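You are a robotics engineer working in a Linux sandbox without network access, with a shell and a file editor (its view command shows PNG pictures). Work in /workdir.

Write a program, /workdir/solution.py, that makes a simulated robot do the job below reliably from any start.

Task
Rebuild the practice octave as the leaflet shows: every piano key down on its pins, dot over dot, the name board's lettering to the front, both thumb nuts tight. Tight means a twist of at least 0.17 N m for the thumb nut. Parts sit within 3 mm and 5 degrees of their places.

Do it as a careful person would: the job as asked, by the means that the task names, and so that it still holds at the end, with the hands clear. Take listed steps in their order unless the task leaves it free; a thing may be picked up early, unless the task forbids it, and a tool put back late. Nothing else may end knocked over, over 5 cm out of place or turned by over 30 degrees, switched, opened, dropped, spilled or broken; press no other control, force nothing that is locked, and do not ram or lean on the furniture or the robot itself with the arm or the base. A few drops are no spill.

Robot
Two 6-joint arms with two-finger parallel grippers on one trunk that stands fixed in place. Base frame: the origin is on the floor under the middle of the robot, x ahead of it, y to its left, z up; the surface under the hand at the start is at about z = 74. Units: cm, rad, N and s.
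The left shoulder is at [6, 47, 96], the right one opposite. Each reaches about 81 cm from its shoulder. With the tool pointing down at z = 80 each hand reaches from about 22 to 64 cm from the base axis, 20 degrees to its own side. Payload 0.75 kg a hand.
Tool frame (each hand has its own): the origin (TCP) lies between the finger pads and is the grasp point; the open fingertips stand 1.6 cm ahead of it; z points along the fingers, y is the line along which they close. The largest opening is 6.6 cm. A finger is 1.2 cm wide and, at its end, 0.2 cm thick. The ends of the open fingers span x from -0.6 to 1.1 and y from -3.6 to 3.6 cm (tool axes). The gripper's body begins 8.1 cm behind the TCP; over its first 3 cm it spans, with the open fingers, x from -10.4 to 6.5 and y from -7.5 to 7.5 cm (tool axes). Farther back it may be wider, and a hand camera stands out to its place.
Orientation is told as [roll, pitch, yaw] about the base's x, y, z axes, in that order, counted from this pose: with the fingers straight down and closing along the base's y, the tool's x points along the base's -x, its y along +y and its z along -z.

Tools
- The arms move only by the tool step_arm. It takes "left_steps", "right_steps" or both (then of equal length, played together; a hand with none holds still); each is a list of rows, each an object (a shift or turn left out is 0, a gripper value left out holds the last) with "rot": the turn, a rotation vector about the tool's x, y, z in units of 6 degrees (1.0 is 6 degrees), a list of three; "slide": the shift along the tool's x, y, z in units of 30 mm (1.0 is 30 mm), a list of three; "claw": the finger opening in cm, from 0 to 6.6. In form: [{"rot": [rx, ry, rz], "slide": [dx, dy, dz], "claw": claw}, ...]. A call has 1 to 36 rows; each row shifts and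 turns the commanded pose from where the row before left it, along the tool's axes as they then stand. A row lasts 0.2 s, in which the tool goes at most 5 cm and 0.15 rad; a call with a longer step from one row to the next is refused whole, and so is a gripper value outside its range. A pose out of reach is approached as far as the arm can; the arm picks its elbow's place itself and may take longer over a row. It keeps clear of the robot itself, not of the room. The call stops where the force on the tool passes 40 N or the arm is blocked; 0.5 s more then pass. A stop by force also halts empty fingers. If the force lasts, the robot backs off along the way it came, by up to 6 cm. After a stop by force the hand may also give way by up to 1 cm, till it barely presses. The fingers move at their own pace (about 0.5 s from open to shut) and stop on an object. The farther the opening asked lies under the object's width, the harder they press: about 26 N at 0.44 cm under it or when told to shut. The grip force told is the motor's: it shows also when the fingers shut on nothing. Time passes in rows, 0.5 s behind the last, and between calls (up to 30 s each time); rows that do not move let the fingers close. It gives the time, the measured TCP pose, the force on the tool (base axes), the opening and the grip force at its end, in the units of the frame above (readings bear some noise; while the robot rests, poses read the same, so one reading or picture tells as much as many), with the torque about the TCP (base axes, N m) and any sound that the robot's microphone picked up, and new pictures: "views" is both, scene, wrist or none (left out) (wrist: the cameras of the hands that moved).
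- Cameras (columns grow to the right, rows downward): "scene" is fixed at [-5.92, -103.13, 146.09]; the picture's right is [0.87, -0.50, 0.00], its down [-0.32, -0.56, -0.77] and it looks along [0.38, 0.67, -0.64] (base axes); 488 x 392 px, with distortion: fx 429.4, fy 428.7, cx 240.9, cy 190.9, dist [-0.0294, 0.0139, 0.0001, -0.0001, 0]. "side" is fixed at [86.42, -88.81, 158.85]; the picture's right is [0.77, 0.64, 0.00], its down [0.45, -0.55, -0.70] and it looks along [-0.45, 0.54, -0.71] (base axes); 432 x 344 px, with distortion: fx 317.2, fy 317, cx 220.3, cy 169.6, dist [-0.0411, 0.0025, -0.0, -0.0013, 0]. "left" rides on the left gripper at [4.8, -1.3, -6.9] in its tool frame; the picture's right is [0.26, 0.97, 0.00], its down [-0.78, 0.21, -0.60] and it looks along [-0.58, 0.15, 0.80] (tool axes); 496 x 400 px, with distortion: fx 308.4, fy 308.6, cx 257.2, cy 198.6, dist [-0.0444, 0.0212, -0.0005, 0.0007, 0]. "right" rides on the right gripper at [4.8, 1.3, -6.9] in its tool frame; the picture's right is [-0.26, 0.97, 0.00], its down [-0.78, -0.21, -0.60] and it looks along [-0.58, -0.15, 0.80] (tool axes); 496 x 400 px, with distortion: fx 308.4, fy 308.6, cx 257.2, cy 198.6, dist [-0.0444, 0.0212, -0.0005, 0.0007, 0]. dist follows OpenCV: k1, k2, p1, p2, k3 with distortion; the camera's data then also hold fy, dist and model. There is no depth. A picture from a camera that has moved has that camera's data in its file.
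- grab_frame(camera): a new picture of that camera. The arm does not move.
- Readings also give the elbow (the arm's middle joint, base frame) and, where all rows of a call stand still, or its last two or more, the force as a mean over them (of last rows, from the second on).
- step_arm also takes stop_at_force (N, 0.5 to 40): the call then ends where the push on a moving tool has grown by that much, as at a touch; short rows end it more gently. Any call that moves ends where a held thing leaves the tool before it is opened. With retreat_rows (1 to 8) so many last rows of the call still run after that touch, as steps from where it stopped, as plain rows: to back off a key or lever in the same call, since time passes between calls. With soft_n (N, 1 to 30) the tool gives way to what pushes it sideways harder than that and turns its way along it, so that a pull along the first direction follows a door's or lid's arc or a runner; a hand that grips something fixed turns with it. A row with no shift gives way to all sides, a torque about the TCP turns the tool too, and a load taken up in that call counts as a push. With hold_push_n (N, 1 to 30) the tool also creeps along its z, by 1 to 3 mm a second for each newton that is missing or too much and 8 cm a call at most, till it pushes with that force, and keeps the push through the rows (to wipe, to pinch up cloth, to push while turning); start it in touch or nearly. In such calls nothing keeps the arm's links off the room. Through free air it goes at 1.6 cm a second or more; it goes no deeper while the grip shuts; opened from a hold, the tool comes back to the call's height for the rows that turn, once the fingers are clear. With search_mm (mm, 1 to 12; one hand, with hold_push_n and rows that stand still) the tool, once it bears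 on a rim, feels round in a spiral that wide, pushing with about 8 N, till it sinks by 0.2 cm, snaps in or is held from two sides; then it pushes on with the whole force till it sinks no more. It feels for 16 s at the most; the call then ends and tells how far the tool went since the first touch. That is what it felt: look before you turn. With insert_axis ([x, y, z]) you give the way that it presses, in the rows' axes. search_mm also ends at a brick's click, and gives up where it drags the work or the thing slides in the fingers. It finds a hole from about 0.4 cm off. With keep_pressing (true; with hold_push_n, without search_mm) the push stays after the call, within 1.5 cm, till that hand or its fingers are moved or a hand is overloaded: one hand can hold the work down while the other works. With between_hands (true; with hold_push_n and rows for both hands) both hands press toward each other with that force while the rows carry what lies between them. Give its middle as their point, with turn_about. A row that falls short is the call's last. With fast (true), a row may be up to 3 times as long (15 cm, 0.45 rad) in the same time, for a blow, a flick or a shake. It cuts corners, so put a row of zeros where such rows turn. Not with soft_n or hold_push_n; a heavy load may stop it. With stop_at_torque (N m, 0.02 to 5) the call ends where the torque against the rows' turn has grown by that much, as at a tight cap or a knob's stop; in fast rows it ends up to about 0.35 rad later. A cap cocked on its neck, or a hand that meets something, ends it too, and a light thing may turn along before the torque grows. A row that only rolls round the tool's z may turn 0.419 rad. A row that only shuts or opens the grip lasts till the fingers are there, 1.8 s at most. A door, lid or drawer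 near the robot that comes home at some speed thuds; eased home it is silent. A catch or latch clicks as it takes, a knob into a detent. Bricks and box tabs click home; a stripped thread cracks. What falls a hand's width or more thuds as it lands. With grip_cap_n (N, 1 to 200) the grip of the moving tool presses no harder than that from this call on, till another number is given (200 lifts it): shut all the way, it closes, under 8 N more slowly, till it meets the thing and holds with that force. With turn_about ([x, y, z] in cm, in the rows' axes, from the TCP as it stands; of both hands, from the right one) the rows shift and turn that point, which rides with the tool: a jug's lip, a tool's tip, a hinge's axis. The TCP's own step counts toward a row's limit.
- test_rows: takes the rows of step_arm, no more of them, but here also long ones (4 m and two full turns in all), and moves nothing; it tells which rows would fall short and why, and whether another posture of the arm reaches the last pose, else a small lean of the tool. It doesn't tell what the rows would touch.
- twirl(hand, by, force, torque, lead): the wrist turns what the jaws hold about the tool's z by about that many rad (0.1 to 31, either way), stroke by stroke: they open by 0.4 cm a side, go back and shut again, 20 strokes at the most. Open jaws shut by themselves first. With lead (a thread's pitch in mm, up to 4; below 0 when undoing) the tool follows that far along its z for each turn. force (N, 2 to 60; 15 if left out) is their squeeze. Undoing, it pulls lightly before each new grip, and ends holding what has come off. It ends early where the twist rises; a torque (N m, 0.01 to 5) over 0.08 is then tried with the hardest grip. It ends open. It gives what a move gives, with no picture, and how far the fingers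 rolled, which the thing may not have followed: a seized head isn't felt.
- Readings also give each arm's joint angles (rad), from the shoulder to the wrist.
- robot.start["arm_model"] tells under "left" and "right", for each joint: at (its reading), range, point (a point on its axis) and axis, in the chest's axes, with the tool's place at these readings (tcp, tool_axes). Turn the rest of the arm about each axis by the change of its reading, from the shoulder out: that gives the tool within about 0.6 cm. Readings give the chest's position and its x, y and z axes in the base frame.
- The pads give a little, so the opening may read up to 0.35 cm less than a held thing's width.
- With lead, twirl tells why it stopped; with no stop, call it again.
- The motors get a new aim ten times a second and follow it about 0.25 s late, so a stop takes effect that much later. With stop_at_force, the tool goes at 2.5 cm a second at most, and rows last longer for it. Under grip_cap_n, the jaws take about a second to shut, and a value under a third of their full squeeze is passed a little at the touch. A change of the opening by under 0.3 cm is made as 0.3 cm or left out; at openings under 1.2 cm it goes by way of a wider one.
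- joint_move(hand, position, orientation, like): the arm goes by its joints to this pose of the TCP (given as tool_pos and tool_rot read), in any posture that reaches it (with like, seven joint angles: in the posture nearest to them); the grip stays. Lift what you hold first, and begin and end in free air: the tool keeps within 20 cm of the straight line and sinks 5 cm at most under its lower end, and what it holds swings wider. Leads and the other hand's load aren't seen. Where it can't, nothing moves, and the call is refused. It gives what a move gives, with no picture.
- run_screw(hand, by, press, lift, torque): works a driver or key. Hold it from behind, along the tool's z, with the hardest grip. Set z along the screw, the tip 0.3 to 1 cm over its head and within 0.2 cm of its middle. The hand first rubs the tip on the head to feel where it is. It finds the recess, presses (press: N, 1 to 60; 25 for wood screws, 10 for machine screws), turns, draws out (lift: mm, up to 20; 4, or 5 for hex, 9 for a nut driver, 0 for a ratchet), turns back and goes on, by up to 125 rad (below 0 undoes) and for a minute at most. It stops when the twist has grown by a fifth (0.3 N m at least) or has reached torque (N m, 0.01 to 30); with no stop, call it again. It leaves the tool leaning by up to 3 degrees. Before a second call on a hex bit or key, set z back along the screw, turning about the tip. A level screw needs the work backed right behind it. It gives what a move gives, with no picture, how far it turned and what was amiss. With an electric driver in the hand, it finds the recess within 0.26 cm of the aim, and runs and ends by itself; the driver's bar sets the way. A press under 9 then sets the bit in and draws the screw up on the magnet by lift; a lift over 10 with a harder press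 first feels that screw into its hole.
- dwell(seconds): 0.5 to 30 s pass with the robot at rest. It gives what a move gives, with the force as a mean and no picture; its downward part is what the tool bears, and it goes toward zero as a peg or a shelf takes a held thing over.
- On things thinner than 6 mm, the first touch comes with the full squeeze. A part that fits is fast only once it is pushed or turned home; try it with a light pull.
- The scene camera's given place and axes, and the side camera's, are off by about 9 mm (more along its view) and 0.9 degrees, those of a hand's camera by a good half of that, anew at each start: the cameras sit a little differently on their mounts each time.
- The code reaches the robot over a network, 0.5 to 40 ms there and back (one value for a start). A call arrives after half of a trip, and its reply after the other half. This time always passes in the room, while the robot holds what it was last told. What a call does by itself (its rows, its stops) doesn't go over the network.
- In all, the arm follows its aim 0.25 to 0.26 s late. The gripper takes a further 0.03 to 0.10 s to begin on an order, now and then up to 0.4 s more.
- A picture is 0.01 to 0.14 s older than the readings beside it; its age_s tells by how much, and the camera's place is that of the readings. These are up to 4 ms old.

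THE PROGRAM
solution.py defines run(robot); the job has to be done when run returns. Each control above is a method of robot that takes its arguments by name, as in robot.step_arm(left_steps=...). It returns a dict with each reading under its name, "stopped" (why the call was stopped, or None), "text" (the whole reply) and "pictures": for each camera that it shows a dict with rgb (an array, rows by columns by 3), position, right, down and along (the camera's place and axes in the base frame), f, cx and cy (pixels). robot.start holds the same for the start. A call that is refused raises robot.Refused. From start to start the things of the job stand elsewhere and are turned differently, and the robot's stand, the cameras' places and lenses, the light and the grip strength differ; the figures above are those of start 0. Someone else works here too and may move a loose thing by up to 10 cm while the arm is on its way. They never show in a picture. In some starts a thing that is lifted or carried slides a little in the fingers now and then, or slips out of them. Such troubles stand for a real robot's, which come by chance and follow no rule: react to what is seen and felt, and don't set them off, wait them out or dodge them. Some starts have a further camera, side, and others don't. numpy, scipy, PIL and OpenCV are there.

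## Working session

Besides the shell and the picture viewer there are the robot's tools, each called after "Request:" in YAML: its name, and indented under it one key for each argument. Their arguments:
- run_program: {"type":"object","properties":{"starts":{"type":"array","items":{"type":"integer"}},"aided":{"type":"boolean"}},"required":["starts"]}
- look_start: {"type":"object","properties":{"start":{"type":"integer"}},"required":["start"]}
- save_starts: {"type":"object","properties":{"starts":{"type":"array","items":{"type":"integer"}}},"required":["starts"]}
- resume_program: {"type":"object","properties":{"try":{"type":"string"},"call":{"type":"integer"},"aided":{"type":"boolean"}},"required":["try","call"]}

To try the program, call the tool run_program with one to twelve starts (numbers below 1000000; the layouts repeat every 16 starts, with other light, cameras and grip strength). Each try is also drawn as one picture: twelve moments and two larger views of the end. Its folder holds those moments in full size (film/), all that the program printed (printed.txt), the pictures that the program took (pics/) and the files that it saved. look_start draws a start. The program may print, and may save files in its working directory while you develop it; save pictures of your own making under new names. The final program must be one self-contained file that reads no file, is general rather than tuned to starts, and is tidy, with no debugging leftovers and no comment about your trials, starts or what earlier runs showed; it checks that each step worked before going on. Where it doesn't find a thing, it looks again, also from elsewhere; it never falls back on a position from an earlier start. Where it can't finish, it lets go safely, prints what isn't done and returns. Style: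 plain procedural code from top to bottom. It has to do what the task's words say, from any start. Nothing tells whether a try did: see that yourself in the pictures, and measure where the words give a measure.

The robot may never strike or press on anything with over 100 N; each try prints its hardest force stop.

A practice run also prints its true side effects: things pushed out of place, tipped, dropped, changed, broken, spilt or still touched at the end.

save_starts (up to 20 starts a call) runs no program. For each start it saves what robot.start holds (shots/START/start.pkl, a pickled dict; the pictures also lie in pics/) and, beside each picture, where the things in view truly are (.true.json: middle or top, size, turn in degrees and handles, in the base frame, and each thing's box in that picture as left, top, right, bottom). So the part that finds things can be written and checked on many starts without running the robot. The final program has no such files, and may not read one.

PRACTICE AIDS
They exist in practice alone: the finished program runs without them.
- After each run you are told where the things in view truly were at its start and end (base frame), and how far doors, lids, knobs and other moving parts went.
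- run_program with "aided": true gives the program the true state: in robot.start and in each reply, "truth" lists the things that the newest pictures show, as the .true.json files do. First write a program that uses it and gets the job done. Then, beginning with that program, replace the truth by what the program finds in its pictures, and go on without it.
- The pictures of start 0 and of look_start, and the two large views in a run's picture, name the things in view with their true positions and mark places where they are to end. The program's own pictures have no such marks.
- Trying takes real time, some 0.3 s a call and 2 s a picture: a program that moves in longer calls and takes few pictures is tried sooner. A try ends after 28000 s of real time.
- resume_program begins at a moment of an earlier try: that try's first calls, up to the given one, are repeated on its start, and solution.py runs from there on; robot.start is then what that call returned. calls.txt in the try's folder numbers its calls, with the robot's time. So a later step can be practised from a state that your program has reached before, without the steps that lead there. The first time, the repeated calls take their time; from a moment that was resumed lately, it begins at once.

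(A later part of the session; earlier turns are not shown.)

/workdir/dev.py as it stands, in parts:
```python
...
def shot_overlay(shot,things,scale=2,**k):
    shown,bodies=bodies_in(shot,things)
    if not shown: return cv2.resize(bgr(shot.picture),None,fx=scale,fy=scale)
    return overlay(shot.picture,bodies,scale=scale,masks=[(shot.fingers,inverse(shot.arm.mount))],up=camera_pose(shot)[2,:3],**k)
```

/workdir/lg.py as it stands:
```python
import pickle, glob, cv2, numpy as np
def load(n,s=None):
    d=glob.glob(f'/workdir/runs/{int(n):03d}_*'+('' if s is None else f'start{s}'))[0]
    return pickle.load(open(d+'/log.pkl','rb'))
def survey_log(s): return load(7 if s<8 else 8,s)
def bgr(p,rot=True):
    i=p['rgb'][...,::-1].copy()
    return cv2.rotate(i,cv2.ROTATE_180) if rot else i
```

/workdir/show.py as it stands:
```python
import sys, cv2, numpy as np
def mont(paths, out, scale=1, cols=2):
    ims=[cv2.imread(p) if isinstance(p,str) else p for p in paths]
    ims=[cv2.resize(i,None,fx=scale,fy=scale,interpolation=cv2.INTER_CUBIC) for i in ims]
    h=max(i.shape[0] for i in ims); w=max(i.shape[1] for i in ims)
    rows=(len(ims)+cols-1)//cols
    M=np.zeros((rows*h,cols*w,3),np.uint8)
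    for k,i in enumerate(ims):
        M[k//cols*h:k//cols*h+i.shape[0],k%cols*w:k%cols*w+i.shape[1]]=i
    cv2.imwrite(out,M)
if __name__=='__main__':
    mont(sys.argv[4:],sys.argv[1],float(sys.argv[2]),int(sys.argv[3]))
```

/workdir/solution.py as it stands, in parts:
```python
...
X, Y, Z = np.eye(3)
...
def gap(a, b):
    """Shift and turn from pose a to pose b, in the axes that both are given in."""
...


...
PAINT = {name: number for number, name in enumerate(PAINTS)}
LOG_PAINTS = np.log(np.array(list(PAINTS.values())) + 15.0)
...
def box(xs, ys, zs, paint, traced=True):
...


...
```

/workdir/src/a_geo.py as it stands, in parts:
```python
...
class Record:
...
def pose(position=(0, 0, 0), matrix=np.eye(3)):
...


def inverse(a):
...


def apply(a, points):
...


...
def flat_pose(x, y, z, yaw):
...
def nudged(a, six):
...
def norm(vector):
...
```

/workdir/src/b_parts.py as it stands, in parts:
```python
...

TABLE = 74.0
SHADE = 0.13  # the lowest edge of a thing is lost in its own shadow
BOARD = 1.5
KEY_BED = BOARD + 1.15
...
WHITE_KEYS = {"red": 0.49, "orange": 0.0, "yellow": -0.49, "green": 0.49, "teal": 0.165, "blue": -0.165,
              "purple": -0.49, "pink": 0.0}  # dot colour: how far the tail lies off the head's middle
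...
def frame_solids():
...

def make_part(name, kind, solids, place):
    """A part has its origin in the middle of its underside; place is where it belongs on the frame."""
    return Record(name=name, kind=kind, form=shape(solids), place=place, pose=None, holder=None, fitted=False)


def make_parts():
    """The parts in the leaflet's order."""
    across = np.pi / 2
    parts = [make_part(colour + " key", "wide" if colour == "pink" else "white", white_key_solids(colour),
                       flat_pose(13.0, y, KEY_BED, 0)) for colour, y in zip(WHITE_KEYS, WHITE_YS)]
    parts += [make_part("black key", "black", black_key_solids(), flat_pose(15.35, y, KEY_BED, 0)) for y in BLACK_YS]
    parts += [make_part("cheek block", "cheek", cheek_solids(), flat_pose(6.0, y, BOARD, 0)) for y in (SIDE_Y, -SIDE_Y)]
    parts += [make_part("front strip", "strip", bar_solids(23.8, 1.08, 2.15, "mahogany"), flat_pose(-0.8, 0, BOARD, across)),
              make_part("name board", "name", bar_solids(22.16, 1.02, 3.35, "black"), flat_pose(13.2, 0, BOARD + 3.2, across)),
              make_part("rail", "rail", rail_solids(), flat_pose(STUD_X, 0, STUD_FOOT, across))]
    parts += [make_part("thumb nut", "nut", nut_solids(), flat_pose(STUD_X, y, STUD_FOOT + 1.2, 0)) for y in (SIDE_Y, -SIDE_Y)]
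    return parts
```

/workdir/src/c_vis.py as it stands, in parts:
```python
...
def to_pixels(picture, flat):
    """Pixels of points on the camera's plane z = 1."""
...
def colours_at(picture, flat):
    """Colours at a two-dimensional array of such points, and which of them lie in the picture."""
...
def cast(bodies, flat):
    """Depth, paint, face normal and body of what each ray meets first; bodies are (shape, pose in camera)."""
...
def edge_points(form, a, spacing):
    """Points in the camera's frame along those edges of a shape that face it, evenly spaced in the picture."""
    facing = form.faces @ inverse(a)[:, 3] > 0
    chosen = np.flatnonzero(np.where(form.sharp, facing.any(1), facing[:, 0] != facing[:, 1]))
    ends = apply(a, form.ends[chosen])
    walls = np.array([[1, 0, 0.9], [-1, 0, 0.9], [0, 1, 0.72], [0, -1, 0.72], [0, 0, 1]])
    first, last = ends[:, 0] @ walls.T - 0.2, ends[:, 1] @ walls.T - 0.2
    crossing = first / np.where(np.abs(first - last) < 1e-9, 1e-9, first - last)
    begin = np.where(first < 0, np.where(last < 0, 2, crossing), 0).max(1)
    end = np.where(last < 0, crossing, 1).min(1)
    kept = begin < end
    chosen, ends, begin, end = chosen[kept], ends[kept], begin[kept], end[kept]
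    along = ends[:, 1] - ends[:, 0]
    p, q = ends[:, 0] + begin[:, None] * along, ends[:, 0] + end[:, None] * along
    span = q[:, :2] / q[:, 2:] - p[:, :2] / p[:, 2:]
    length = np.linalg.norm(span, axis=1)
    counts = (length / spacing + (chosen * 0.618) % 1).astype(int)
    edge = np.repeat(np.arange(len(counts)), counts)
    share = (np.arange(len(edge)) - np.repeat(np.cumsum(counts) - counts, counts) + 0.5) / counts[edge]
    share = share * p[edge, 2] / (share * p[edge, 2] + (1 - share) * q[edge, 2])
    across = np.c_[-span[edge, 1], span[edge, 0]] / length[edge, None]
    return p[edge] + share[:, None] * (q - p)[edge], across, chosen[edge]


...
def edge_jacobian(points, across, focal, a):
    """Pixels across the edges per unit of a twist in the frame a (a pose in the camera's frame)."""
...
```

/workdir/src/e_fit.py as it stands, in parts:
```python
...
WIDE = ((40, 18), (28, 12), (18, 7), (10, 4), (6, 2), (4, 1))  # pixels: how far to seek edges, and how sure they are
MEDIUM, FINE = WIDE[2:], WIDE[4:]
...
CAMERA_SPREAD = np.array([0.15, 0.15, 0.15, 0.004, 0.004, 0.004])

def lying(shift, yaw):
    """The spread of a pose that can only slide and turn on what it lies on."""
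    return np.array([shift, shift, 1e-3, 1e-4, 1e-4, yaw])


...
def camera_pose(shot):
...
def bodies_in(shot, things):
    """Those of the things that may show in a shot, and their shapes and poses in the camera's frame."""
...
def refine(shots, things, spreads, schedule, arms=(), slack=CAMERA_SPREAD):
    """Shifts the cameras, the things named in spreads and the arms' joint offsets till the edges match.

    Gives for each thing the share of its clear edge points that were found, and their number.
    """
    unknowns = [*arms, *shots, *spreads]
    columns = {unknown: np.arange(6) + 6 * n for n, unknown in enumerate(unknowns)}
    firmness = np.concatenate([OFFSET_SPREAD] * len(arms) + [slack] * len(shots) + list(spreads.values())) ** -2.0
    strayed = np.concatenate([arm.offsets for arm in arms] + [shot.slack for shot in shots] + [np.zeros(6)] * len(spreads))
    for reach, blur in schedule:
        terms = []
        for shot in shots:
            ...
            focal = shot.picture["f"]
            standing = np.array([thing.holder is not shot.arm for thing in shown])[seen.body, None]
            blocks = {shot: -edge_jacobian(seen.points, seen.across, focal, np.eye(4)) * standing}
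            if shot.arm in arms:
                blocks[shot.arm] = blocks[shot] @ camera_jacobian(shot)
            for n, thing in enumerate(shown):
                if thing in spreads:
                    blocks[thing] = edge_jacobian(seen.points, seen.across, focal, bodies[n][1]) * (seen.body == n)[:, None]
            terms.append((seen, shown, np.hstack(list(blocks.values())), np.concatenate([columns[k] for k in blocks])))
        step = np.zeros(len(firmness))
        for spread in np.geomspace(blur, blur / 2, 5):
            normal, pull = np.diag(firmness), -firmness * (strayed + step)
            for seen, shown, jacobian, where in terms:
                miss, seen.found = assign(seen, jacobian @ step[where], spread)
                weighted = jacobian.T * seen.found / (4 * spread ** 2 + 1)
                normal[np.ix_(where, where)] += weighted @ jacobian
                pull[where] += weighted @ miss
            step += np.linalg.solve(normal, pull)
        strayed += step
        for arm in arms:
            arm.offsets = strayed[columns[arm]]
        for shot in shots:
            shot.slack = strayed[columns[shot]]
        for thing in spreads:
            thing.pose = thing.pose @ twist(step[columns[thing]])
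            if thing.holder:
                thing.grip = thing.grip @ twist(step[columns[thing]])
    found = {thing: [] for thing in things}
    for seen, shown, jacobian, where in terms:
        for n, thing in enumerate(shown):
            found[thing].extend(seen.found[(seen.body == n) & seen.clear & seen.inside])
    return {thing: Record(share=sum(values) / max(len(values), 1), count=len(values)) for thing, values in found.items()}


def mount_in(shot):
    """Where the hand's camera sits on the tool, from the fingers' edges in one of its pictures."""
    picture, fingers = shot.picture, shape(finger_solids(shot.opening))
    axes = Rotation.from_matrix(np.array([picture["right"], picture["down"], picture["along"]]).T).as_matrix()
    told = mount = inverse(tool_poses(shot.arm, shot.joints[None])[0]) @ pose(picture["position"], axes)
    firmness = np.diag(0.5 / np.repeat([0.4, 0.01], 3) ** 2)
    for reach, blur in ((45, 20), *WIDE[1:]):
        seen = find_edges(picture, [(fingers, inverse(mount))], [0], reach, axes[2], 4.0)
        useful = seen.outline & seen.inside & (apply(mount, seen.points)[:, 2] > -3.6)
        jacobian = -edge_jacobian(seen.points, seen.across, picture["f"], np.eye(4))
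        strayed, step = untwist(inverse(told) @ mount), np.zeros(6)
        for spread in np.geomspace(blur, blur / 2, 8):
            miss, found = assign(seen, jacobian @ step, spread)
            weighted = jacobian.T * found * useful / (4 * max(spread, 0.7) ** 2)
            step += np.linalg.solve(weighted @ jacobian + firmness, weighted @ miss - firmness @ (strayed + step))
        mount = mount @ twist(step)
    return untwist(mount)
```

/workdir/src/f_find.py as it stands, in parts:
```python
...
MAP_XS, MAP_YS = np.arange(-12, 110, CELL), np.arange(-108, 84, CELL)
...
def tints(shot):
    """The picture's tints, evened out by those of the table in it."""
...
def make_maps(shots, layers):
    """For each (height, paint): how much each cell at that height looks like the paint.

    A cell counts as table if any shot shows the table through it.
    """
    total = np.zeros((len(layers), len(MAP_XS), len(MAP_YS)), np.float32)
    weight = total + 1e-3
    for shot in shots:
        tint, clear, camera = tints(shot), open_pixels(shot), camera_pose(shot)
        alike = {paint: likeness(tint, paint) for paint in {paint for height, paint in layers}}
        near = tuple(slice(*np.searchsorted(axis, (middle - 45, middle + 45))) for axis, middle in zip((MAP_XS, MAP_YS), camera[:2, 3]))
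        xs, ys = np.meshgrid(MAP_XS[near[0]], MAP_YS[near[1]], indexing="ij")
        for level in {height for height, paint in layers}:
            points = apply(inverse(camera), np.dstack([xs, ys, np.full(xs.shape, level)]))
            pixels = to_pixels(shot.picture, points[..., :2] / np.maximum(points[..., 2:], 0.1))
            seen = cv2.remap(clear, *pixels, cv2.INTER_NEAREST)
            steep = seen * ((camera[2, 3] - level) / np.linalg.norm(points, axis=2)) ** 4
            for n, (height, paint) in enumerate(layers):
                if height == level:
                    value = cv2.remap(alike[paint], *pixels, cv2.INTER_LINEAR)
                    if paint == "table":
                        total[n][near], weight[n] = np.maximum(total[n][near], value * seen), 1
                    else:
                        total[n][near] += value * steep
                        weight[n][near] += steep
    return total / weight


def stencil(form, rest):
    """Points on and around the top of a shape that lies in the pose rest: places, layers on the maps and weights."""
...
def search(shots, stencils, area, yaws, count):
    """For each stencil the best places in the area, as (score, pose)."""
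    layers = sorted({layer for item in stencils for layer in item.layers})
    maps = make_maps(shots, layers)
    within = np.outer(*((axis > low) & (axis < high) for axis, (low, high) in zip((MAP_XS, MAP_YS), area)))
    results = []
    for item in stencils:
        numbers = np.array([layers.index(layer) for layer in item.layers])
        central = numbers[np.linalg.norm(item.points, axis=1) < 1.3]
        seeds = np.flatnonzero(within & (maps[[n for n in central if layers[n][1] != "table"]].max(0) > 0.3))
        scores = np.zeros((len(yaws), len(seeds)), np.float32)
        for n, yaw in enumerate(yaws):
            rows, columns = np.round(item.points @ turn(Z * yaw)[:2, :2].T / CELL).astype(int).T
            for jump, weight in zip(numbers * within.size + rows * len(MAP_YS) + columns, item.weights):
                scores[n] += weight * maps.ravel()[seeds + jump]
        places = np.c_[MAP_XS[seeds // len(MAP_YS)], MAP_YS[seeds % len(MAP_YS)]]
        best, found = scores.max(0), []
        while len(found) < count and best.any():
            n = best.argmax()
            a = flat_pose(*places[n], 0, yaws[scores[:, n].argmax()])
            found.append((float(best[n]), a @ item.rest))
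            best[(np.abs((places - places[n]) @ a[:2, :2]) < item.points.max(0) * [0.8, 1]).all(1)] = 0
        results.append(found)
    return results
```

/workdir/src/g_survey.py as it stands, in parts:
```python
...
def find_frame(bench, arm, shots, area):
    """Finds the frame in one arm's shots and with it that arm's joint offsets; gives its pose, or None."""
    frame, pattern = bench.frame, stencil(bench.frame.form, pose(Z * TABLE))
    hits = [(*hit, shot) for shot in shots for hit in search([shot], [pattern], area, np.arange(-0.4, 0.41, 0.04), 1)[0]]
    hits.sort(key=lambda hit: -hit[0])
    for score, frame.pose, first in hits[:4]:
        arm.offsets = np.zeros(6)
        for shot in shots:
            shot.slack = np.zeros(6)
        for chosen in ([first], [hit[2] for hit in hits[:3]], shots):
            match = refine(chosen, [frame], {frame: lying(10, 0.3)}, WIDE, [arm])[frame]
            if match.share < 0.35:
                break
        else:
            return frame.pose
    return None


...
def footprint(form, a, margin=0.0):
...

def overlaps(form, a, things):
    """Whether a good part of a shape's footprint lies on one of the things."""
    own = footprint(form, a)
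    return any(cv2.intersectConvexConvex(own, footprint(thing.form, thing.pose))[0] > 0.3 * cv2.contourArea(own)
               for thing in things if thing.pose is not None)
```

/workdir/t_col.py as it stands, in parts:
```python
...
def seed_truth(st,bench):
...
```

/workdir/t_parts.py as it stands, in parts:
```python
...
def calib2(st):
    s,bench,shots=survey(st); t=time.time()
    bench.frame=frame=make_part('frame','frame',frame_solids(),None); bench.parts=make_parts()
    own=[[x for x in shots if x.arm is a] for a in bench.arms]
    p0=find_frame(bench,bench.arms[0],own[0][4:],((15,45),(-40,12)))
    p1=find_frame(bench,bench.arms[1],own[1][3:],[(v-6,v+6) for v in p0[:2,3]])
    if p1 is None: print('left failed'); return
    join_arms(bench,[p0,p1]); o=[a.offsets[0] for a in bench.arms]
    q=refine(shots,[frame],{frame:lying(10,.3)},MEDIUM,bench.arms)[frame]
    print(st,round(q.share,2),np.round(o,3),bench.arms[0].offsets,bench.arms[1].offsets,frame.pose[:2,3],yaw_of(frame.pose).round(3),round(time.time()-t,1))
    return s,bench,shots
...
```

```bash
cd /workdir; cat >> src/g_survey.py <<'E'


def sample_tints(shots, things, part, points, normal):
    """Tints of points on one face of a part, from the shot that shows the most of them the largest."""
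    best, found = 0, None
    for shot in shots:
        shown, bodies = bodies_in(shot, things)
        if part in shown:
            a = bodies[shown.index(part)][1]
            places = apply(a, points)
            flat = places[:, :2] / np.maximum(places[:, 2:], 0.1)
            clear = cast(bodies + [(shot.fingers, inverse(shot.arm.mount))], flat).depth > places[:, 2] - 0.3
            clear &= colours_at(shot.picture, flat[None])[1][0]
            middle = places.mean(0)
            size = -(a[:3, :3] @ normal) @ middle / norm(middle) ** 2 * clear.mean() ** 2
            if size > best and clear.mean() > 0.4:
                best, found = size, cv2.remap(tints(shot), *to_pixels(shot.picture, flat[None, clear]), cv2.INTER_LINEAR)[0]
    return best, found


def dot_name(shots, things, key):
    """Which white key this is, by the colour of its dot; None where the dot does not show."""
    ring = [(-11.17 + 0.55 * np.cos(angle), 0.55 * np.sin(angle), 1.8) for angle in np.arange(24) * np.pi / 12]
    size, found = sample_tints(shots, things, key, ring, Z)
    if size < 0.01:
        return None
    paper = TINT_AXES @ LOG_PAINTS[PAINT["white"]]
    strong = np.median(found[np.argsort(np.abs(found - paper).sum(1))[len(found) // 3:]], axis=0) - paper
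    dots = LOG_PAINTS[[PAINT[colour] for colour in WHITE_KEYS]] @ TINT_AXES.T - paper
    misses = [min(norm((strong - share * dot) * [0.4, 1, 1]) for share in (0.7, 0.85, 1, 1.15)) for dot in dots]
    return list(WHITE_KEYS)[np.argmin(misses)] + " key" if min(misses) < 0.25 else None


def best_shots(shots, point, count):
    """The shots that have the point nearest and well in view."""
    places = [apply(inverse(camera_pose(shot)), point) for shot in shots]
    costs = [norm(p) + 100 * (np.abs(p[:2]) > p[2] * np.array([0.7, 0.55])).any() for p in places]
    return [shots[n] for n in np.argsort(costs)[:count]]


def try_place(bench, shots, part, a):
    """Fits a part to the shots near the pose a; gives the share of its edges that were found."""
    part.pose = a
    chosen = best_shots(shots, a[:3, 3], 4)
    match = refine(chosen, [part, *near(bench, part, 6)], {part: lying(a, 1.0, 0.08)}, WIDE[3:], slack=CAMERA_SPREAD / 30)[part]
    return match.share * min(match.count / 20, 1)


def near(bench, part, distance):
    outline = footprint(part.form, part.pose, distance)
    return [thing for thing in bench.things if thing is not part and thing.pose is not None
            and cv2.intersectConvexConvex(outline, footprint(thing.form, thing.pose))[0] > 0]


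def locate(bench, shots, area, rests):
    """Seeks the parts whose place is not known; rests(part) gives the ways in which one may lie."""
    kinds = {part.kind: part for part in bench.parts if part.pose is None}
    patterns = [(part, stencil(part.form, rest)) for part in kinds.values() for rest in rests(part)]
    results = search(shots, [item for part, item in patterns], area, np.arange(0, 2 * np.pi, 0.04), 14)
    hits = [(*hit, model) for (model, item), found in zip(patterns, results) for hit in found if hit[0] > 0.5]
    for score, a, model in sorted(hits, key=lambda hit: -hit[0]):
        kin = ("white", "wide") if model.kind in ("white", "wide") else (model.kind,)
        wanted = [part for part in bench.parts if part.pose is None and part.kind in kin]
        if not wanted or overlaps(model.form, a, [thing for thing in bench.things if thing.pose is not None and
                                                  top_of(thing) > a[2, 3] + 0.5 and thing is not bench.platform]):
            continue
        part = wanted[0]
        if len(kin) > 1:
            probe = make_part(model.name, model.kind, None, None, model.form)
            try_place(bench, shots, probe, a)
            name = dot_name(shots, [probe, *near(bench, probe, 10)], probe)
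            named = [key for key in wanted if key.name == name or (name is None and len(wanted) == 1)]
            if not named:
                continue
            part = named[0]
            a = a @ pose(Y * (model.tail - part.tail))
        tries = [a, a @ flat_pose(0, 0, 0, np.pi)] if part.kind == "cheek" else [a]
        share, part.pose = max(((try_place(bench, shots, part, b), part.pose) for b in tries), key=lambda item: item[0])
        if share < 0.3:
            part.pose = None
E
python - <<'E'
p='/workdir/src/e_fit.py'; s=open(p).read()
s=s.replace('''def lying(shift, yaw):
    """The spread of a pose that can only slide and turn on what it lies on."""
    return np.array([shift, shift, 1e-3, 1e-4, 1e-4, yaw])''','''def lying(a, shift, yaw):
    """The spread of the pose a where it can only slide and turn on a level top."""
    upward = np.arange(3) == np.abs(a[2, :3]).argmax()
    return np.r_[np.where(upward, 1e-3, shift), np.where(upward, yaw, 1e-4)]''')
open(p,'w').write(s)
p='/workdir/src/g_survey.py'; s=open(p).read()
s=s.replace("{frame: lying(10, 0.3)}","{frame: lying(frame.pose, 10, 0.3)}")
s=s.replace('''def overlaps(''','''def top_of(thing):
    return apply(thing.pose, thing.form.corners)[..., 2].max()


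def overlaps(''')
s=s.replace("probe = make_part(model.name, model.kind, None, None, model.form)","probe = Record(**vars(model))")
s=s.replace("a = a @ pose(Y * (model.tail - part.tail))","a = a @ pose(Y * (model.tail - part.tail))")
open(p,'w').write(s)
p='/workdir/src/b_parts.py'; s=open(p).read()
s=s.replace('''def make_part(name, kind, solids, place):''','''def make_part(name, kind, solids, place=None, tail=0.0):''')
s=s.replace("place=place, pose=None,","place=place, tail=tail, pose=None,")
s=s.replace('''flat_pose(13.0, y, KEY_BED, 0)) for colour''','''flat_pose(13.0, y, KEY_BED, 0), WHITE_KEYS[colour]) for colour''')
s=s.replace('''def make_parts():''','''def make_platform():
    """The top of the robot's own stand, which serves as a shelf between the hands."""
    platform = make_part("platform", "fixed", [box((-20, SHELF_EDGE), (-59, 59), (77.3, SHELF), "shelf", False)])
    platform.pose = np.eye(4)
    return platform


def make_parts():''')
s=s.replace("TABLE = 74.0\n","TABLE = 74.0\nSHELF, SHELF_EDGE = 83.3, 18.3\n")
open(p,'w').write(s)
E
sed -i 's/lying(10,.3)/lying(frame.pose,10,.3)/' t_parts.py t_find.py
cat > t_loc.py <<'E'
from t_col import *
for st in eval(sys.argv[1]):
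    s,bench,shots=pickle.load(open(f'tmp/cal{st}.pkl','rb')); t=time.time()
    P=make_parts(); bench.parts=P; seed_truth(st,bench); T=[(p.name,p.pose) for p in P if p.pose is not None]
    bench.parts=make_parts(); f=bench.frame.pose; bench.frame=make_part('frame','fixed',frame_solids()); bench.frame.pose=f; bench.platform=make_platform(); bench.things=[bench.frame,bench.platform]+bench.parts
    locate(bench,shots,WORKTOP,lambda p:[pose(Z*TABLE)]); t1=time.time()-t
    things=[p for p in bench.things if p.pose is not None]
    q=refine(shots,things,{t:lying(t.pose,1,.1) for t in things if t is not bench.platform},FINE,bench.arms)
    print(st,round(t1,1),round(time.time()-t,1),' '.join(f'{p.kind[:2]}{q[p].share:.2f}' if p.pose is not None else p.name.upper() for p in bench.parts))
    for n,a in T:
        e=min((gap(a,p.pose) for p in bench.parts if p.name==n and p.pose is not None),key=norm,default=np.ones(6)*9)
        if n in('front strip','name board'): e[5]=(e[5]+1.57)%np.pi-1.57
        if norm(e[:2])>1.0 or abs(e[5])>.05: print('    ',n,e[[0,1,5]])
    pickle.dump((s,bench,shots),open(f'tmp/loc{st}.pkl','wb'))
E
export OMP_NUM_THREADS=1; (python t_loc.py "range(8)" > tmp/o1 2>&1 &  python t_loc.py "range(8,16)" > tmp/o2 2>&1; wait); cat tmp/o1 tmp/o2
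```

```text
0 11.7 12.7 wh0.63 wh0.69 wh0.70 wh0.70 wh0.79 wh0.71 wh0.46 wi0.70 bl0.61 bl0.60 bl0.67 bl0.53 bl0.61 ch0.73 ch0.79 st0.85 na0.77 ra0.60 nu0.58 nu0.62
     purple key [ 3.672 -0.117  0.   ]
1 11.5 12.5 wh0.65 wh0.76 wh0.68 wh0.68 wh0.77 wh0.60 wh0.66 wi0.66 bl0.67 bl0.69 bl0.57 bl0.58 bl0.67 ch0.75 ch0.76 st0.76 na0.80 ra0.75 nu0.57 nu0.54
2 11.3 12.2 wh0.66 wh0.67 wh0.65 wh0.68 wh0.68 wh0.69 wh0.70 wi0.71 bl0.60 bl0.50 bl0.64 bl0.60 bl0.64 ch0.73 ch0.65 st0.81 na0.75 ra0.76 nu0.58 nu0.55
3 11.4 12.3 wh0.68 wh0.71 wh0.68 wh0.70 wh0.72 wh0.73 wh0.75 wi0.73 bl0.62 bl0.71 bl0.56 bl0.60 bl0.65 ch0.68 ch0.53 st0.86 na0.83 ra0.72 nu0.55 nu0.61
4 11.3 12.4 wh0.71 wh0.71 wh0.72 wh0.74 wh0.77 wh0.74 wh0.65 wi0.73 bl0.72 bl0.66 bl0.55 bl0.66 bl0.63 ch0.50 ch0.71 st0.86 na0.86 ra0.71 nu0.61 nu0.50
5 10.8 11.8 wh0.68 wh0.75 wh0.70 wh0.66 wh0.77 wh0.78 wh0.72 wi0.71 bl0.61 bl0.63 bl0.48 bl0.65 bl0.70 ch0.69 ch0.71 st0.79 na0.80 ra0.72 nu0.57 nu0.55
6 9.8 10.8 wh0.68 wh0.61 wh0.68 wh0.67 wh0.72 wh0.74 wh0.70 wi0.72 bl0.67 bl0.68 bl0.53 bl0.63 bl0.67 ch0.60 ch0.67 st0.55 na0.86 ra0.65 nu0.59 nu0.64
     cheek block [-0.724 -0.761 -0.012]
     front strip [ 1.096 -0.503 -0.008]
7 10.6 11.5 wh0.71 wh0.59 wh0.72 wh0.64 wh0.74 wh0.69 wh0.72 wi0.76 bl0.67 bl0.54 bl0.69 bl0.59 bl0.73 ch0.71 ch0.67 st0.80 na0.78 ra0.67 nu0.57 nu0.59
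8 10.4 11.3 wh0.64 wh0.69 wh0.63 wh0.66 wh0.51 wh0.67 wh0.70 wi0.68 bl0.66 bl0.64 bl0.53 bl0.60 bl0.68 ch0.52 ch0.67 st0.78 na0.84 ra0.71 nu0.59 nu0.50
     teal key [ 2.398 -0.254  0.004]
9 11.0 11.9 wh0.74 wh0.79 wh0.66 wh0.69 wh0.74 wh0.75 wh0.65 wi0.74 bl0.62 bl0.65 bl0.57 bl0.62 BLACK KEY ch0.71 ch0.72 st0.83 na0.81 ra0.69 nu0.62 nu0.58
     black key [-3.854 20.694  0.078]
10 10.5 11.4 wh0.73 wh0.72 wh0.69 wh0.68 wh0.77 wh0.69 wh0.76 wi0.67 bl0.72 bl0.57 bl0.70 bl0.57 bl0.70 ch0.66 ch0.64 st0.76 na0.77 ra0.71 nu0.52 nu0.53
11 11.8 12.8 wh0.69 wh0.77 wh0.74 wh0.72 wh0.71 wh0.78 wh0.68 wi0.71 bl0.72 bl0.66 bl0.67 bl0.68 bl0.65 ch0.67 ch0.56 st0.49 na0.80 ra0.68 nu0.58 nu0.54
12 15.6 16.6 wh0.72 wh0.71 wh0.65 wh0.62 wh0.76 wh0.73 wh0.65 wi0.73 bl0.61 bl0.55 bl0.71 bl0.61 bl0.59 ch0.63 CHEEK BLOCK st0.69 na0.82 ra0.60 nu0.55 nu0.56
     cheek block [-18.039  36.603  -1.183]
13 12.9 13.6 wh0.68 wh0.74 YELLOW KEY wh0.66 wh0.77 wh0.74 wh0.56 wi0.68 bl0.59 bl0.63 bl0.56 bl0.70 bl0.62 ch0.54 ch0.79 st0.79 na0.82 ra0.72 nu0.61 nu0.58
     red key [-1.118 -0.335 -0.014]
     yellow key [9. 9. 9.]
     blue key [-1.381 -0.326 -0.006]
     pink key [-1.148 -0.341 -0.011]
     black key [-1.099 -0.517 -0.008]
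     black key [-1.25  -0.273 -0.011]
     cheek block [-0.894 -0.78  -0.019]
     cheek block [-1.054 -0.689 -0.008]
     front strip [-0.758 -0.77  -0.012]
14 10.6 11.4 wh0.70 wh0.58 wh0.65 wh0.66 wh0.77 wh0.74 wh0.70 wi0.68 bl0.63 bl0.61 bl0.65 bl0.57 bl0.74 ch0.47 ch0.76 st0.73 na0.73 ra0.64 nu0.49 nu0.52
15 11.0 12.0 wh0.63 wh0.70 wh0.63 wh0.62 wh0.75 wh0.71 wh0.57 wi0.67 bl0.65 bl0.66 bl0.55 bl0.69 bl0.65 ch0.79 ch0.72 st0.81 na0.84 ra0.64 nu0.57 nu0.51
```

```bash
cd /workdir; cat > t_view.py <<'E'
from t_col import *
ims=[]
for st,pt in ((0,(27,.6,75)),(8,None),(9,None),(12,None),(13,None)):
    s,bench,shots=pickle.load(open(f'tmp/loc{st}.pkl','rb')); 
    b2=Record(parts=make_parts()); seed_truth(st,b2)
    for p in b2.parts:
        if p.pose is None: continue
        e=min((norm(gap(p.pose,q.pose)[:2]) for q in bench.parts if q.name==p.name and q.pose is not None),default=9)
        if e>2:
            print(st,p.name,p.pose[:2,3])
            for x in best_shots(shots,p.pose[:3,3],2): ims.append(shot_overlay(x,bench.things,scale=1,spacing=5))
mont(ims,'tmp/a.png',1,4)
E
python t_view.py
```

```text
0 purple key [29.   0.6]
8 teal key [35.7 27.3]
9 black key [ 41.8 -51.8]
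12 cheek block [ 73.5 -37.4]
13 yellow key [ 42.7 -37.4]
```

View /workdir/tmp/a.png

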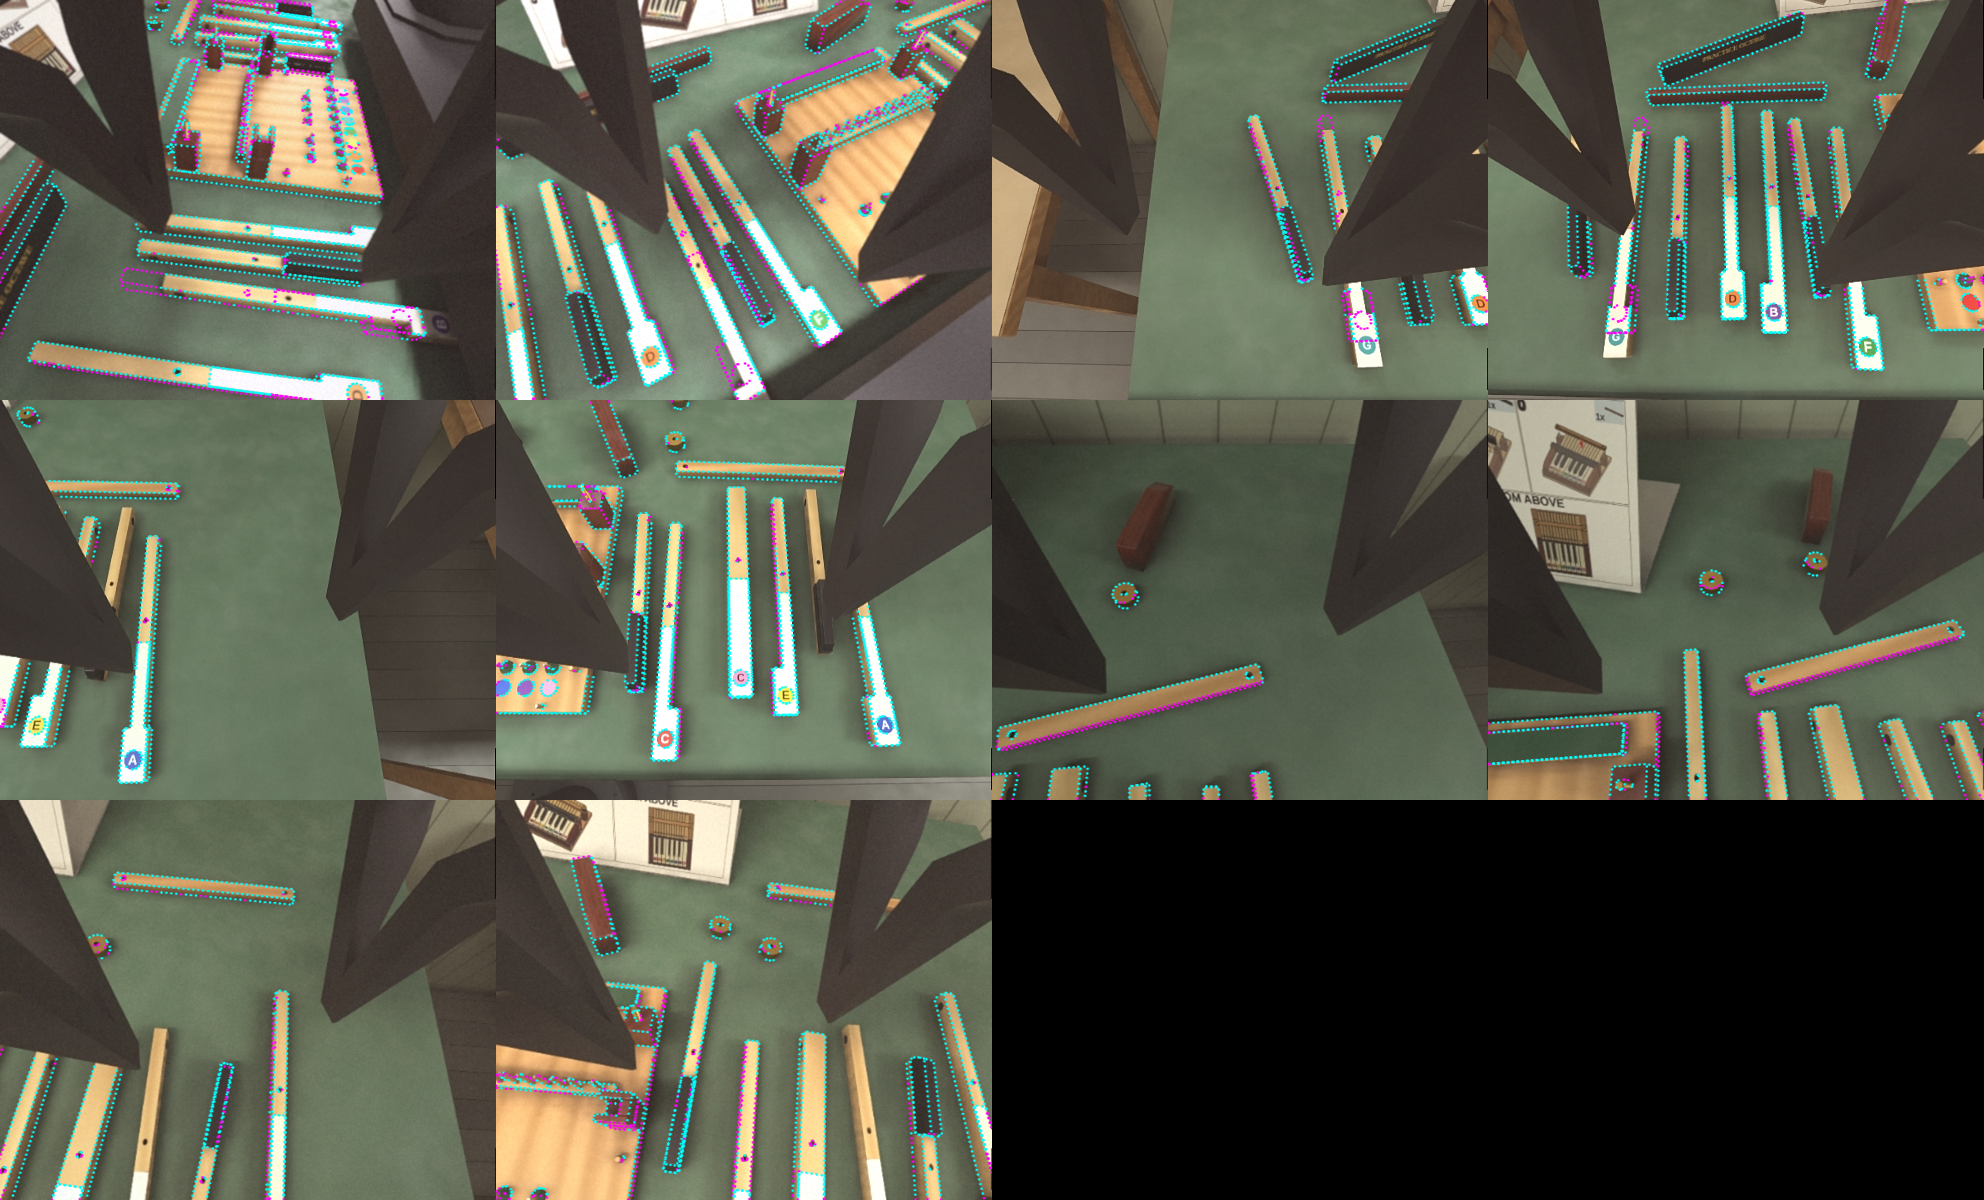

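```bash
cd /workdir; python - <<'E'
p='/workdir/src/f_find.py'; s=open(p).read()
s=s.replace('''    total = np.zeros((len(layers), len(MAP_XS), len(MAP_YS)), np.float32)
    weight = total + 1e-3
''','''    total = np.zeros((len(layers), len(MAP_XS), len(MAP_YS)), np.float32)
    weight = total.copy()
''')
s=s.replace('''                        total[n][near], weight[n] = np.maximum(total[n][near], value * seen), 1
''','''                        total[n][near] = np.maximum(total[n][near], value * seen)
                        weight[n][near] = np.maximum(weight[n][near], seen)
''')
s=s.replace("    return total / weight\n","    return (total + 0.004) / (weight + 0.01)\n")
s=s.replace(".max(0) > 0.3))",".max(0) > 0.41))")
open(p,'w').write(s)
p='/workdir/src/e_fit.py'; s=open(p).read()
i=s.index("    found = {thing: [] for thing in things}"); j=s.index("def mount_in")
s=s[:i]+'''    matches = {thing: Record(found=np.zeros(3), sought=np.zeros(3)) for thing in things}
    for seen, shown, bodies, jacobian, where in terms:
        for n, thing in enumerate(shown):
            own = (seen.body == n) & seen.clear & seen.inside
            ways = edge_jacobian(seen.points[own], seen.across[own], 1, bodies[n][1])[:, :3] ** 2
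            ways /= ways.sum(1, keepdims=True)
            matches[thing].found += seen.found[own] @ ways
            matches[thing].sought += ways.sum(0)
    for match in matches.values():
        match.share, match.count = (match.found / (match.sought + 1))[:2].min(), match.sought.sum()
    return matches


'''+s[j:]
s=s.replace("terms.append((seen, shown, np.hstack","terms.append((seen, shown, bodies, np.hstack").replace("            for seen, shown, jacobian, where in terms:","            for seen, shown, bodies, jacobian, where in terms:")
s=s.replace("Gives for each thing the share of its clear edge points that were found, and their number.","Gives for each thing the number of its clear edge points, and the share of them that were found,\n    lengthwise or crosswise, whichever is less.")
open(p,'w').write(s)
p='/workdir/src/c_vis.py'; s=open(p).read()
s=s.replace("counts = (length / spacing + (chosen * 0.618) % 1).astype(int)","counts = (np.minimum(2 * length / spacing, length / spacing + 1.5) + (chosen * 0.618) % 1).astype(int)")
open(p,'w').write(s)
p='/workdir/src/g_survey.py'; s=open(p).read()
s=s.replace("    return match.share * min(match.count / 20, 1)","    return match.share")
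s=s.replace('''        tries = [a, a @ flat_pose(0, 0, 0, np.pi)] if part.kind == "cheek" else [a]
        share, part.pose = max(((try_place(bench, shots, part, b), part.pose) for b in tries), key=lambda item: item[0])
        if share < 0.3:
            part.pose = None''','''        if settle(bench, shots, part, a) < 0.25:
            part.pose = None''')
s=s.replace("            try_place(bench, shots, probe, a)\n","            settle(bench, shots, probe, a)\n").replace("a = a @ pose(Y * (model.tail - part.tail))","a = probe.pose @ pose(Y * (model.tail - part.tail))")
s=s.replace('''def near(bench''','''def settle(bench, shots, part, a):
    """The same, with tries farther along the part where the first does not convince, and a cheek block both ways round."""
    best = (-1, a)
    for along in (0, 1.6, -1.6, 3.2, -3.2):
        for yaw in (0, np.pi) if part.kind == "cheek" else (0,):
            share = try_place(bench, shots, part, nudged(a @ pose(X * along), Z.repeat(2) * [0, 0, 0, 0, 0, yaw]))
            best = max(best, (share, part.pose), key=lambda item: item[0])
        if best[0] > 0.42 or part.kind == "nut":
            break
    share, part.pose = best
    return share


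def near(bench''').replace("nudged(a @ pose(X * along), Z.repeat(2) * [0, 0, 0, 0, 0, yaw])","nudged(a @ pose(X * along), np.r_[0, 0, 0, Z * yaw])")
open(p,'w').write(s)
E
sed -i 's/norm(e\[:2\])>1.0/norm(e[:2])>1.5/' t_loc.py
export OMP_NUM_THREADS=1; (python t_loc.py "range(8)" > tmp/o1 2>&1 &  python t_loc.py "range(8,16)" > tmp/o2 2>&1; wait); cat tmp/o1 tmp/o2
```

```text
0 26.2 27.6 wh0.64 wh0.68 wh0.59 wh0.51 wh0.72 wh0.66 PURPLE KEY wi0.61 bl0.58 bl0.59 bl0.65 bl0.55 bl0.58 ch0.68 ch0.68 st0.68 na0.74 ra0.55 nu0.59 nu0.64
     purple key [9. 9. 9.]
1 25.0 26.3 RED KEY wh0.71 wh0.65 wh0.59 wh0.77 wh0.56 wh0.66 wi0.59 bl0.63 bl0.68 bl0.54 bl0.46 bl0.70 ch0.75 ch0.66 st0.64 na0.76 ra0.56 nu0.58 nu0.56
     red key [9. 9. 9.]
2 19.4 20.7 wh0.63 wh0.66 wh0.60 wh0.68 wh0.66 wh0.71 wh0.70 wi0.69 bl0.55 bl0.48 bl0.60 bl0.60 bl0.66 ch0.65 ch0.58 st0.64 na0.72 ra0.75 nu0.56 THUMB NUT
3 18.4 19.6 wh0.65 wh0.69 wh0.67 wh0.61 wh0.60 wh0.61 wh0.74 wi0.74 bl0.62 bl0.72 bl0.53 bl0.58 bl0.67 ch0.60 ch0.50 st0.75 na0.74 ra0.63 nu0.54 nu0.61
4 17.4 18.6 wh0.69 wh0.72 wh0.69 wh0.61 wh0.78 wh0.74 wh0.60 wi0.71 bl0.69 bl0.65 bl0.53 bl0.65 bl0.62 ch0.46 ch0.64 st0.75 na0.78 ra0.67 nu0.62 nu0.45
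5 15.5 16.9 wh0.68 wh0.74 wh0.68 wh0.62 wh0.76 wh0.74 wh0.72 wi0.73 bl0.60 bl0.62 bl0.45 bl0.61 bl0.65 ch0.54 ch0.68 st0.64 na0.76 ra0.63 nu0.47 nu0.50
6 15.3 16.6 wh0.68 wh0.55 wh0.64 wh0.68 wh0.74 wh0.71 wh0.68 wi0.73 bl0.65 bl0.67 bl0.54 bl0.60 bl0.68 ch0.58 ch0.57 st0.56 na0.80 ra0.53 nu0.60 nu0.60
7 18.5 19.8 wh0.70 wh0.54 wh0.73 wh0.63 wh0.73 wh0.69 wh0.70 wi0.76 bl0.64 bl0.52 bl0.67 bl0.58 bl0.72 ch0.56 ch0.56 st0.74 na0.74 ra0.63 nu0.54 nu0.55
8 17.3 18.6 wh0.60 wh0.71 wh0.57 wh0.67 wh0.78 wh0.66 wh0.69 wi0.58 bl0.70 bl0.58 bl0.52 bl0.57 bl0.68 ch0.49 ch0.65 st0.74 na0.82 ra0.51 nu0.56 nu0.50
9 14.8 16.2 wh0.68 wh0.78 wh0.67 wh0.61 wh0.73 wh0.73 wh0.64 wi0.69 bl0.57 bl0.64 bl0.55 bl0.57 bl0.66 ch0.62 ch0.65 st0.70 na0.78 ra0.57 nu0.51 nu0.55
10 15.5 16.8 wh0.70 wh0.70 wh0.65 wh0.67 wh0.76 wh0.71 wh0.73 wi0.69 bl0.65 bl0.53 bl0.67 bl0.55 bl0.70 ch0.62 ch0.62 st0.66 na0.73 ra0.55 nu0.55 nu0.54
11 21.6 22.9 wh0.67 wh0.77 wh0.71 wh0.67 wh0.68 wh0.80 wh0.68 wi0.72 bl0.73 bl0.64 bl0.66 bl0.67 bl0.60 ch0.63 ch0.54 st0.47 na0.78 ra0.65 nu0.48 nu0.46
12 20.2 21.3 wh0.64 wh0.66 wh0.64 wh0.52 wh0.59 wh0.66 wh0.64 wi0.74 bl0.58 bl0.52 bl0.69 bl0.59 bl0.61 ch0.45 ch0.55 st0.62 na0.77 ra0.54 nu0.50 nu0.57
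13 15.6 16.8 wh0.67 wh0.74 wh0.63 wh0.49 wh0.71 wh0.65 wh0.53 wi0.66 bl0.58 bl0.64 bl0.54 bl0.66 bl0.59 ch0.53 ch0.76 st0.72 na0.80 ra0.50 nu0.52 nu0.56
14 17.9 19.2 wh0.71 wh0.57 wh0.64 wh0.61 wh0.74 wh0.75 wh0.67 wi0.72 bl0.60 bl0.61 bl0.63 bl0.72 bl0.55 ch0.47 ch0.63 st0.61 na0.70 ra0.53 nu0.51 nu0.48
15 19.8 21.0 wh0.62 wh0.68 wh0.60 wh0.45 wh0.67 wh0.63 wh0.52 wi0.56 bl0.63 bl0.58 bl0.53 bl0.70 bl0.60 ch0.64 ch0.64 st0.72 na0.80 ra0.61 nu0.58 nu0.53
```

```bash
cd /workdir; cat > t_dbg.py <<'E'
from t_col import *
import dev
for st,name in ((0,'purple key'),(1,'red key'),(2,'thumb nut')):
    s,bench,shots=pickle.load(open(f'tmp/loc{st}.pkl','rb')); _,b2,_=pickle.load(open(f'tmp/true{st}.pkl','rb'))
    p=[p for p in bench.parts if p.pose is None][0]
    tr=[q.pose for q in b2.parts if q.name==name]
    model=p if p.kind=='nut' else bench.parts[6]
    hits=search(shots,[stencil(model.form,pose(Z*TABLE))],WORKTOP,np.arange(0,6.28,.04),14)[0]
    print(st,[t[:2,3] for t in tr]); print([(round(h[0],2),*h[1][:2,3].round(1).tolist()) for h in hits])
    for t in tr:
        h=min(hits,key=lambda h:norm(h[1][:2,3]-t[:2,3])); pr=Record(**vars(model)); 
        print('  settle',settle(bench,shots,pr,h[1]),pr.pose[:2,3], dot_name(shots,[pr],pr) if p.kind!='nut' else '')
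        if p.kind!='nut':
            p.pose=t; ring = [(-11.17 + 0.55 * np.cos(a), 0.55 * np.sin(a), 1.8) for a in np.arange(24) * np.pi / 12]
            print('  true',settle(bench,shots,p,t),dot_name(shots,[p,*near(bench,p,10)],p),sample_tints(shots,[p,*near(bench,p,10)],p,ring,Z)[0]); p.pose=None
E
python t_dbg.py
```

```text
0 [array([29.104,  0.532])]
[(0.81, 37.5, 6.9), (0.8, 33.0, -57.9), (0.78, 33.9, 16.8), (0.78, 33.9, -71.4), (0.78, 34.5, -45.9), (0.76, 34.8, -51.3), (0.65, 33.3, -6.3), (0.61, 32.7, 0.6), (0.56, 44.4, 24.3), (0.55, 46.2, 15.6), (0.55, 35.1, 11.4), (0.54, 46.5, -62.7), (0.54, 31.8, 22.5), (0.54, 45.6, -66.0)]
  settle 0.32319481629213564 [29.151  0.486] None
  true 0.3236050588719236 None 0.02343910995864033
1 [array([ 34.741, -36.674])]
[(0.88, 36.3, 11.4), (0.82, 36.9, 16.2), (0.81, 35.4, 28.5), (0.8, 38.1, -47.7), (0.77, 42.0, -60.9), (0.75, 40.8, 0.6), (0.75, 38.1, -41.4), (0.63, 34.8, -35.7), (0.59, 35.1, 23.1), (0.58, 33.9, 33.0), (0.57, 54.6, -62.1), (0.56, 45.6, 33.3), (0.55, 50.7, -46.8), (0.55, 46.5, -55.2)]
  settle 0.20346954772445525 [ 34.587 -35.749] None
  true 0.2906193432286253 red key 0.03180184886715967
2 [array([ 57.583, -40.128]), array([ 58.916, -33.205])]
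[(0.92, 57.6, -40.2), (0.83, 58.8, -33.3), (0.61, 51.0, -63.6), (0.59, 51.9, -26.1), (0.57, 30.0, -65.4), (0.55, 49.2, -63.6), (0.54, 47.7, -63.9), (0.53, 31.5, -65.1), (0.53, 45.6, -63.9), (0.51, 44.1, -64.2), (0.5, 51.6, -4.5), (0.5, 42.0, -64.2), (0.49, 33.6, -64.8), (0.48, 49.2, -12.9)]
  settle 0.34177537283295983 [ 57.562 -40.255] 
  settle 0.3196089449237668 [ 58.843 -33.26 ] 
```

```bash
cd /workdir; python - <<'E'
p='/workdir/src/g_survey.py'; s=open(p).read()
i=s.index('def sample_tints'); j=s.index('def best_shots')
s=s[:i]+'''def sample_tints(shots, things, part, points, normal):
    """Tints of points on one face of a part (NaN where hidden), from the shot that shows them best, and how well."""
    best, found = 0, None
    for shot in shots:
        shown, bodies = bodies_in(shot, things)
        if part in shown:
            a = bodies[shown.index(part)][1]
            places = apply(a, points)
            flat = places[:, :2] / np.maximum(places[:, 2:], 0.1)
            clear = cast(bodies + [(shot.fingers, inverse(shot.arm.mount))], flat).depth > places[:, 2] - 0.3
            clear &= colours_at(shot.picture, flat[None])[1][0]
            middle = places.mean(0)
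            size = -(a[:3, :3] @ normal) @ middle / norm(middle) ** 2 * clear.mean() ** 2
            if size > best and clear.mean() > 0.6:
                best, found = size, cv2.remap(tints(shot), *to_pixels(shot.picture, flat[None]), cv2.INTER_LINEAR)[0]
                found[~clear] = np.nan
    return best, found


def dot_name(shots, things, key):
    """Which white key this is, by the colour of its dot; None where the dot does not show."""
    ring = [(-11.17 + 0.55 * np.cos(angle), 0.55 * np.sin(angle), 1.8) for angle in np.arange(18) * np.pi / 9]
    beside = [(x, y, 1.8) for x in (-10.0, -9.7) for y in np.linspace(-0.75, 0.75, 6)]
    size, found = sample_tints(shots, things, key, ring + beside, Z)
    if size < 0.01:
        return None
    dot = found[:18] - np.nanmedian(found[18:], axis=0)
    dot = np.nanmedian(dot[np.argsort(-np.abs(dot).sum(1))[:12]], axis=0)
    known = (LOG_PAINTS[[PAINT[colour] for colour in WHITE_KEYS]] - LOG_PAINTS[PAINT["white"]]) @ TINT_AXES.T
    misses = [min(norm((dot - share * tint) * [0.4, 1, 1]) for share in (0.55, 0.7, 0.85, 1, 1.15)) for tint in known]
    return list(WHITE_KEYS)[np.argmin(misses)] + " key" if min(misses) < 0.2 else None


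'''+s[j:]
s=s.replace('''    chosen = best_shots(shots, a[:3, 3], 4)
    match = refine(chosen, [part, *near(bench, part, 6)], {part: lying(a, 1.0, 0.08)}, WIDE[3:], slack=CAMERA_SPREAD / 30)[part]
    return match.share''','''    chosen = [Record(**vars(shot)) for shot in best_shots(shots, a[:3, 3], 3)]
    return refine(chosen, [part, *near(bench, part, 3)], {part: lying(a, 1.0, 0.08)}, WIDE[3:])[part].share''')
s=s.replace('''    for score, a, model in sorted(hits, key=lambda hit: -hit[0]):
''','''    hits.sort(key=lambda hit: -hit[0])
    for score, a, model in hits + [hit for hit in hits if hit[2].kind == "white"][:8]:
''')
open(p,'w').write(s)
E
export OMP_NUM_THREADS=1; (python t_loc.py "range(8)" > tmp/o1 2>&1 &  python t_loc.py "range(8,16)" > tmp/o2 2>&1; wait); cat tmp/o1 tmp/o2 | awk '{ if ($0 ~ /[A-Z]/ || $0 ~ /^  /) print; else print $1,$2,$3 }' | paste -sd' '
```

```text
0 18.1 19.5      purple key [ 4.09  -6.637  0.037] 1 13.1 14.4 2 12.8 14.0 3 12.0 13.3 4 9.9 11.0 5 10.3 11.6 6 10.4 11.6 7 11.1 12.3 8 12.1 13.5 9 12.6 13.8 10 12.3 13.6 11 11.4 12.6 12 16.7 17.8 wh0.65 ORANGE KEY wh0.64 wh0.49 TEAL KEY wh0.66 wh0.63 wi0.74 bl0.58 bl0.52 bl0.66 bl0.59 bl0.61 ch0.45 ch0.54 st0.61 na0.76 ra0.54 nu0.50 nu0.56      orange key [9. 9. 9.]      teal key [9. 9. 9.] 13 10.7 11.9 14 11.5 12.7 15 11.8 13.1
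```

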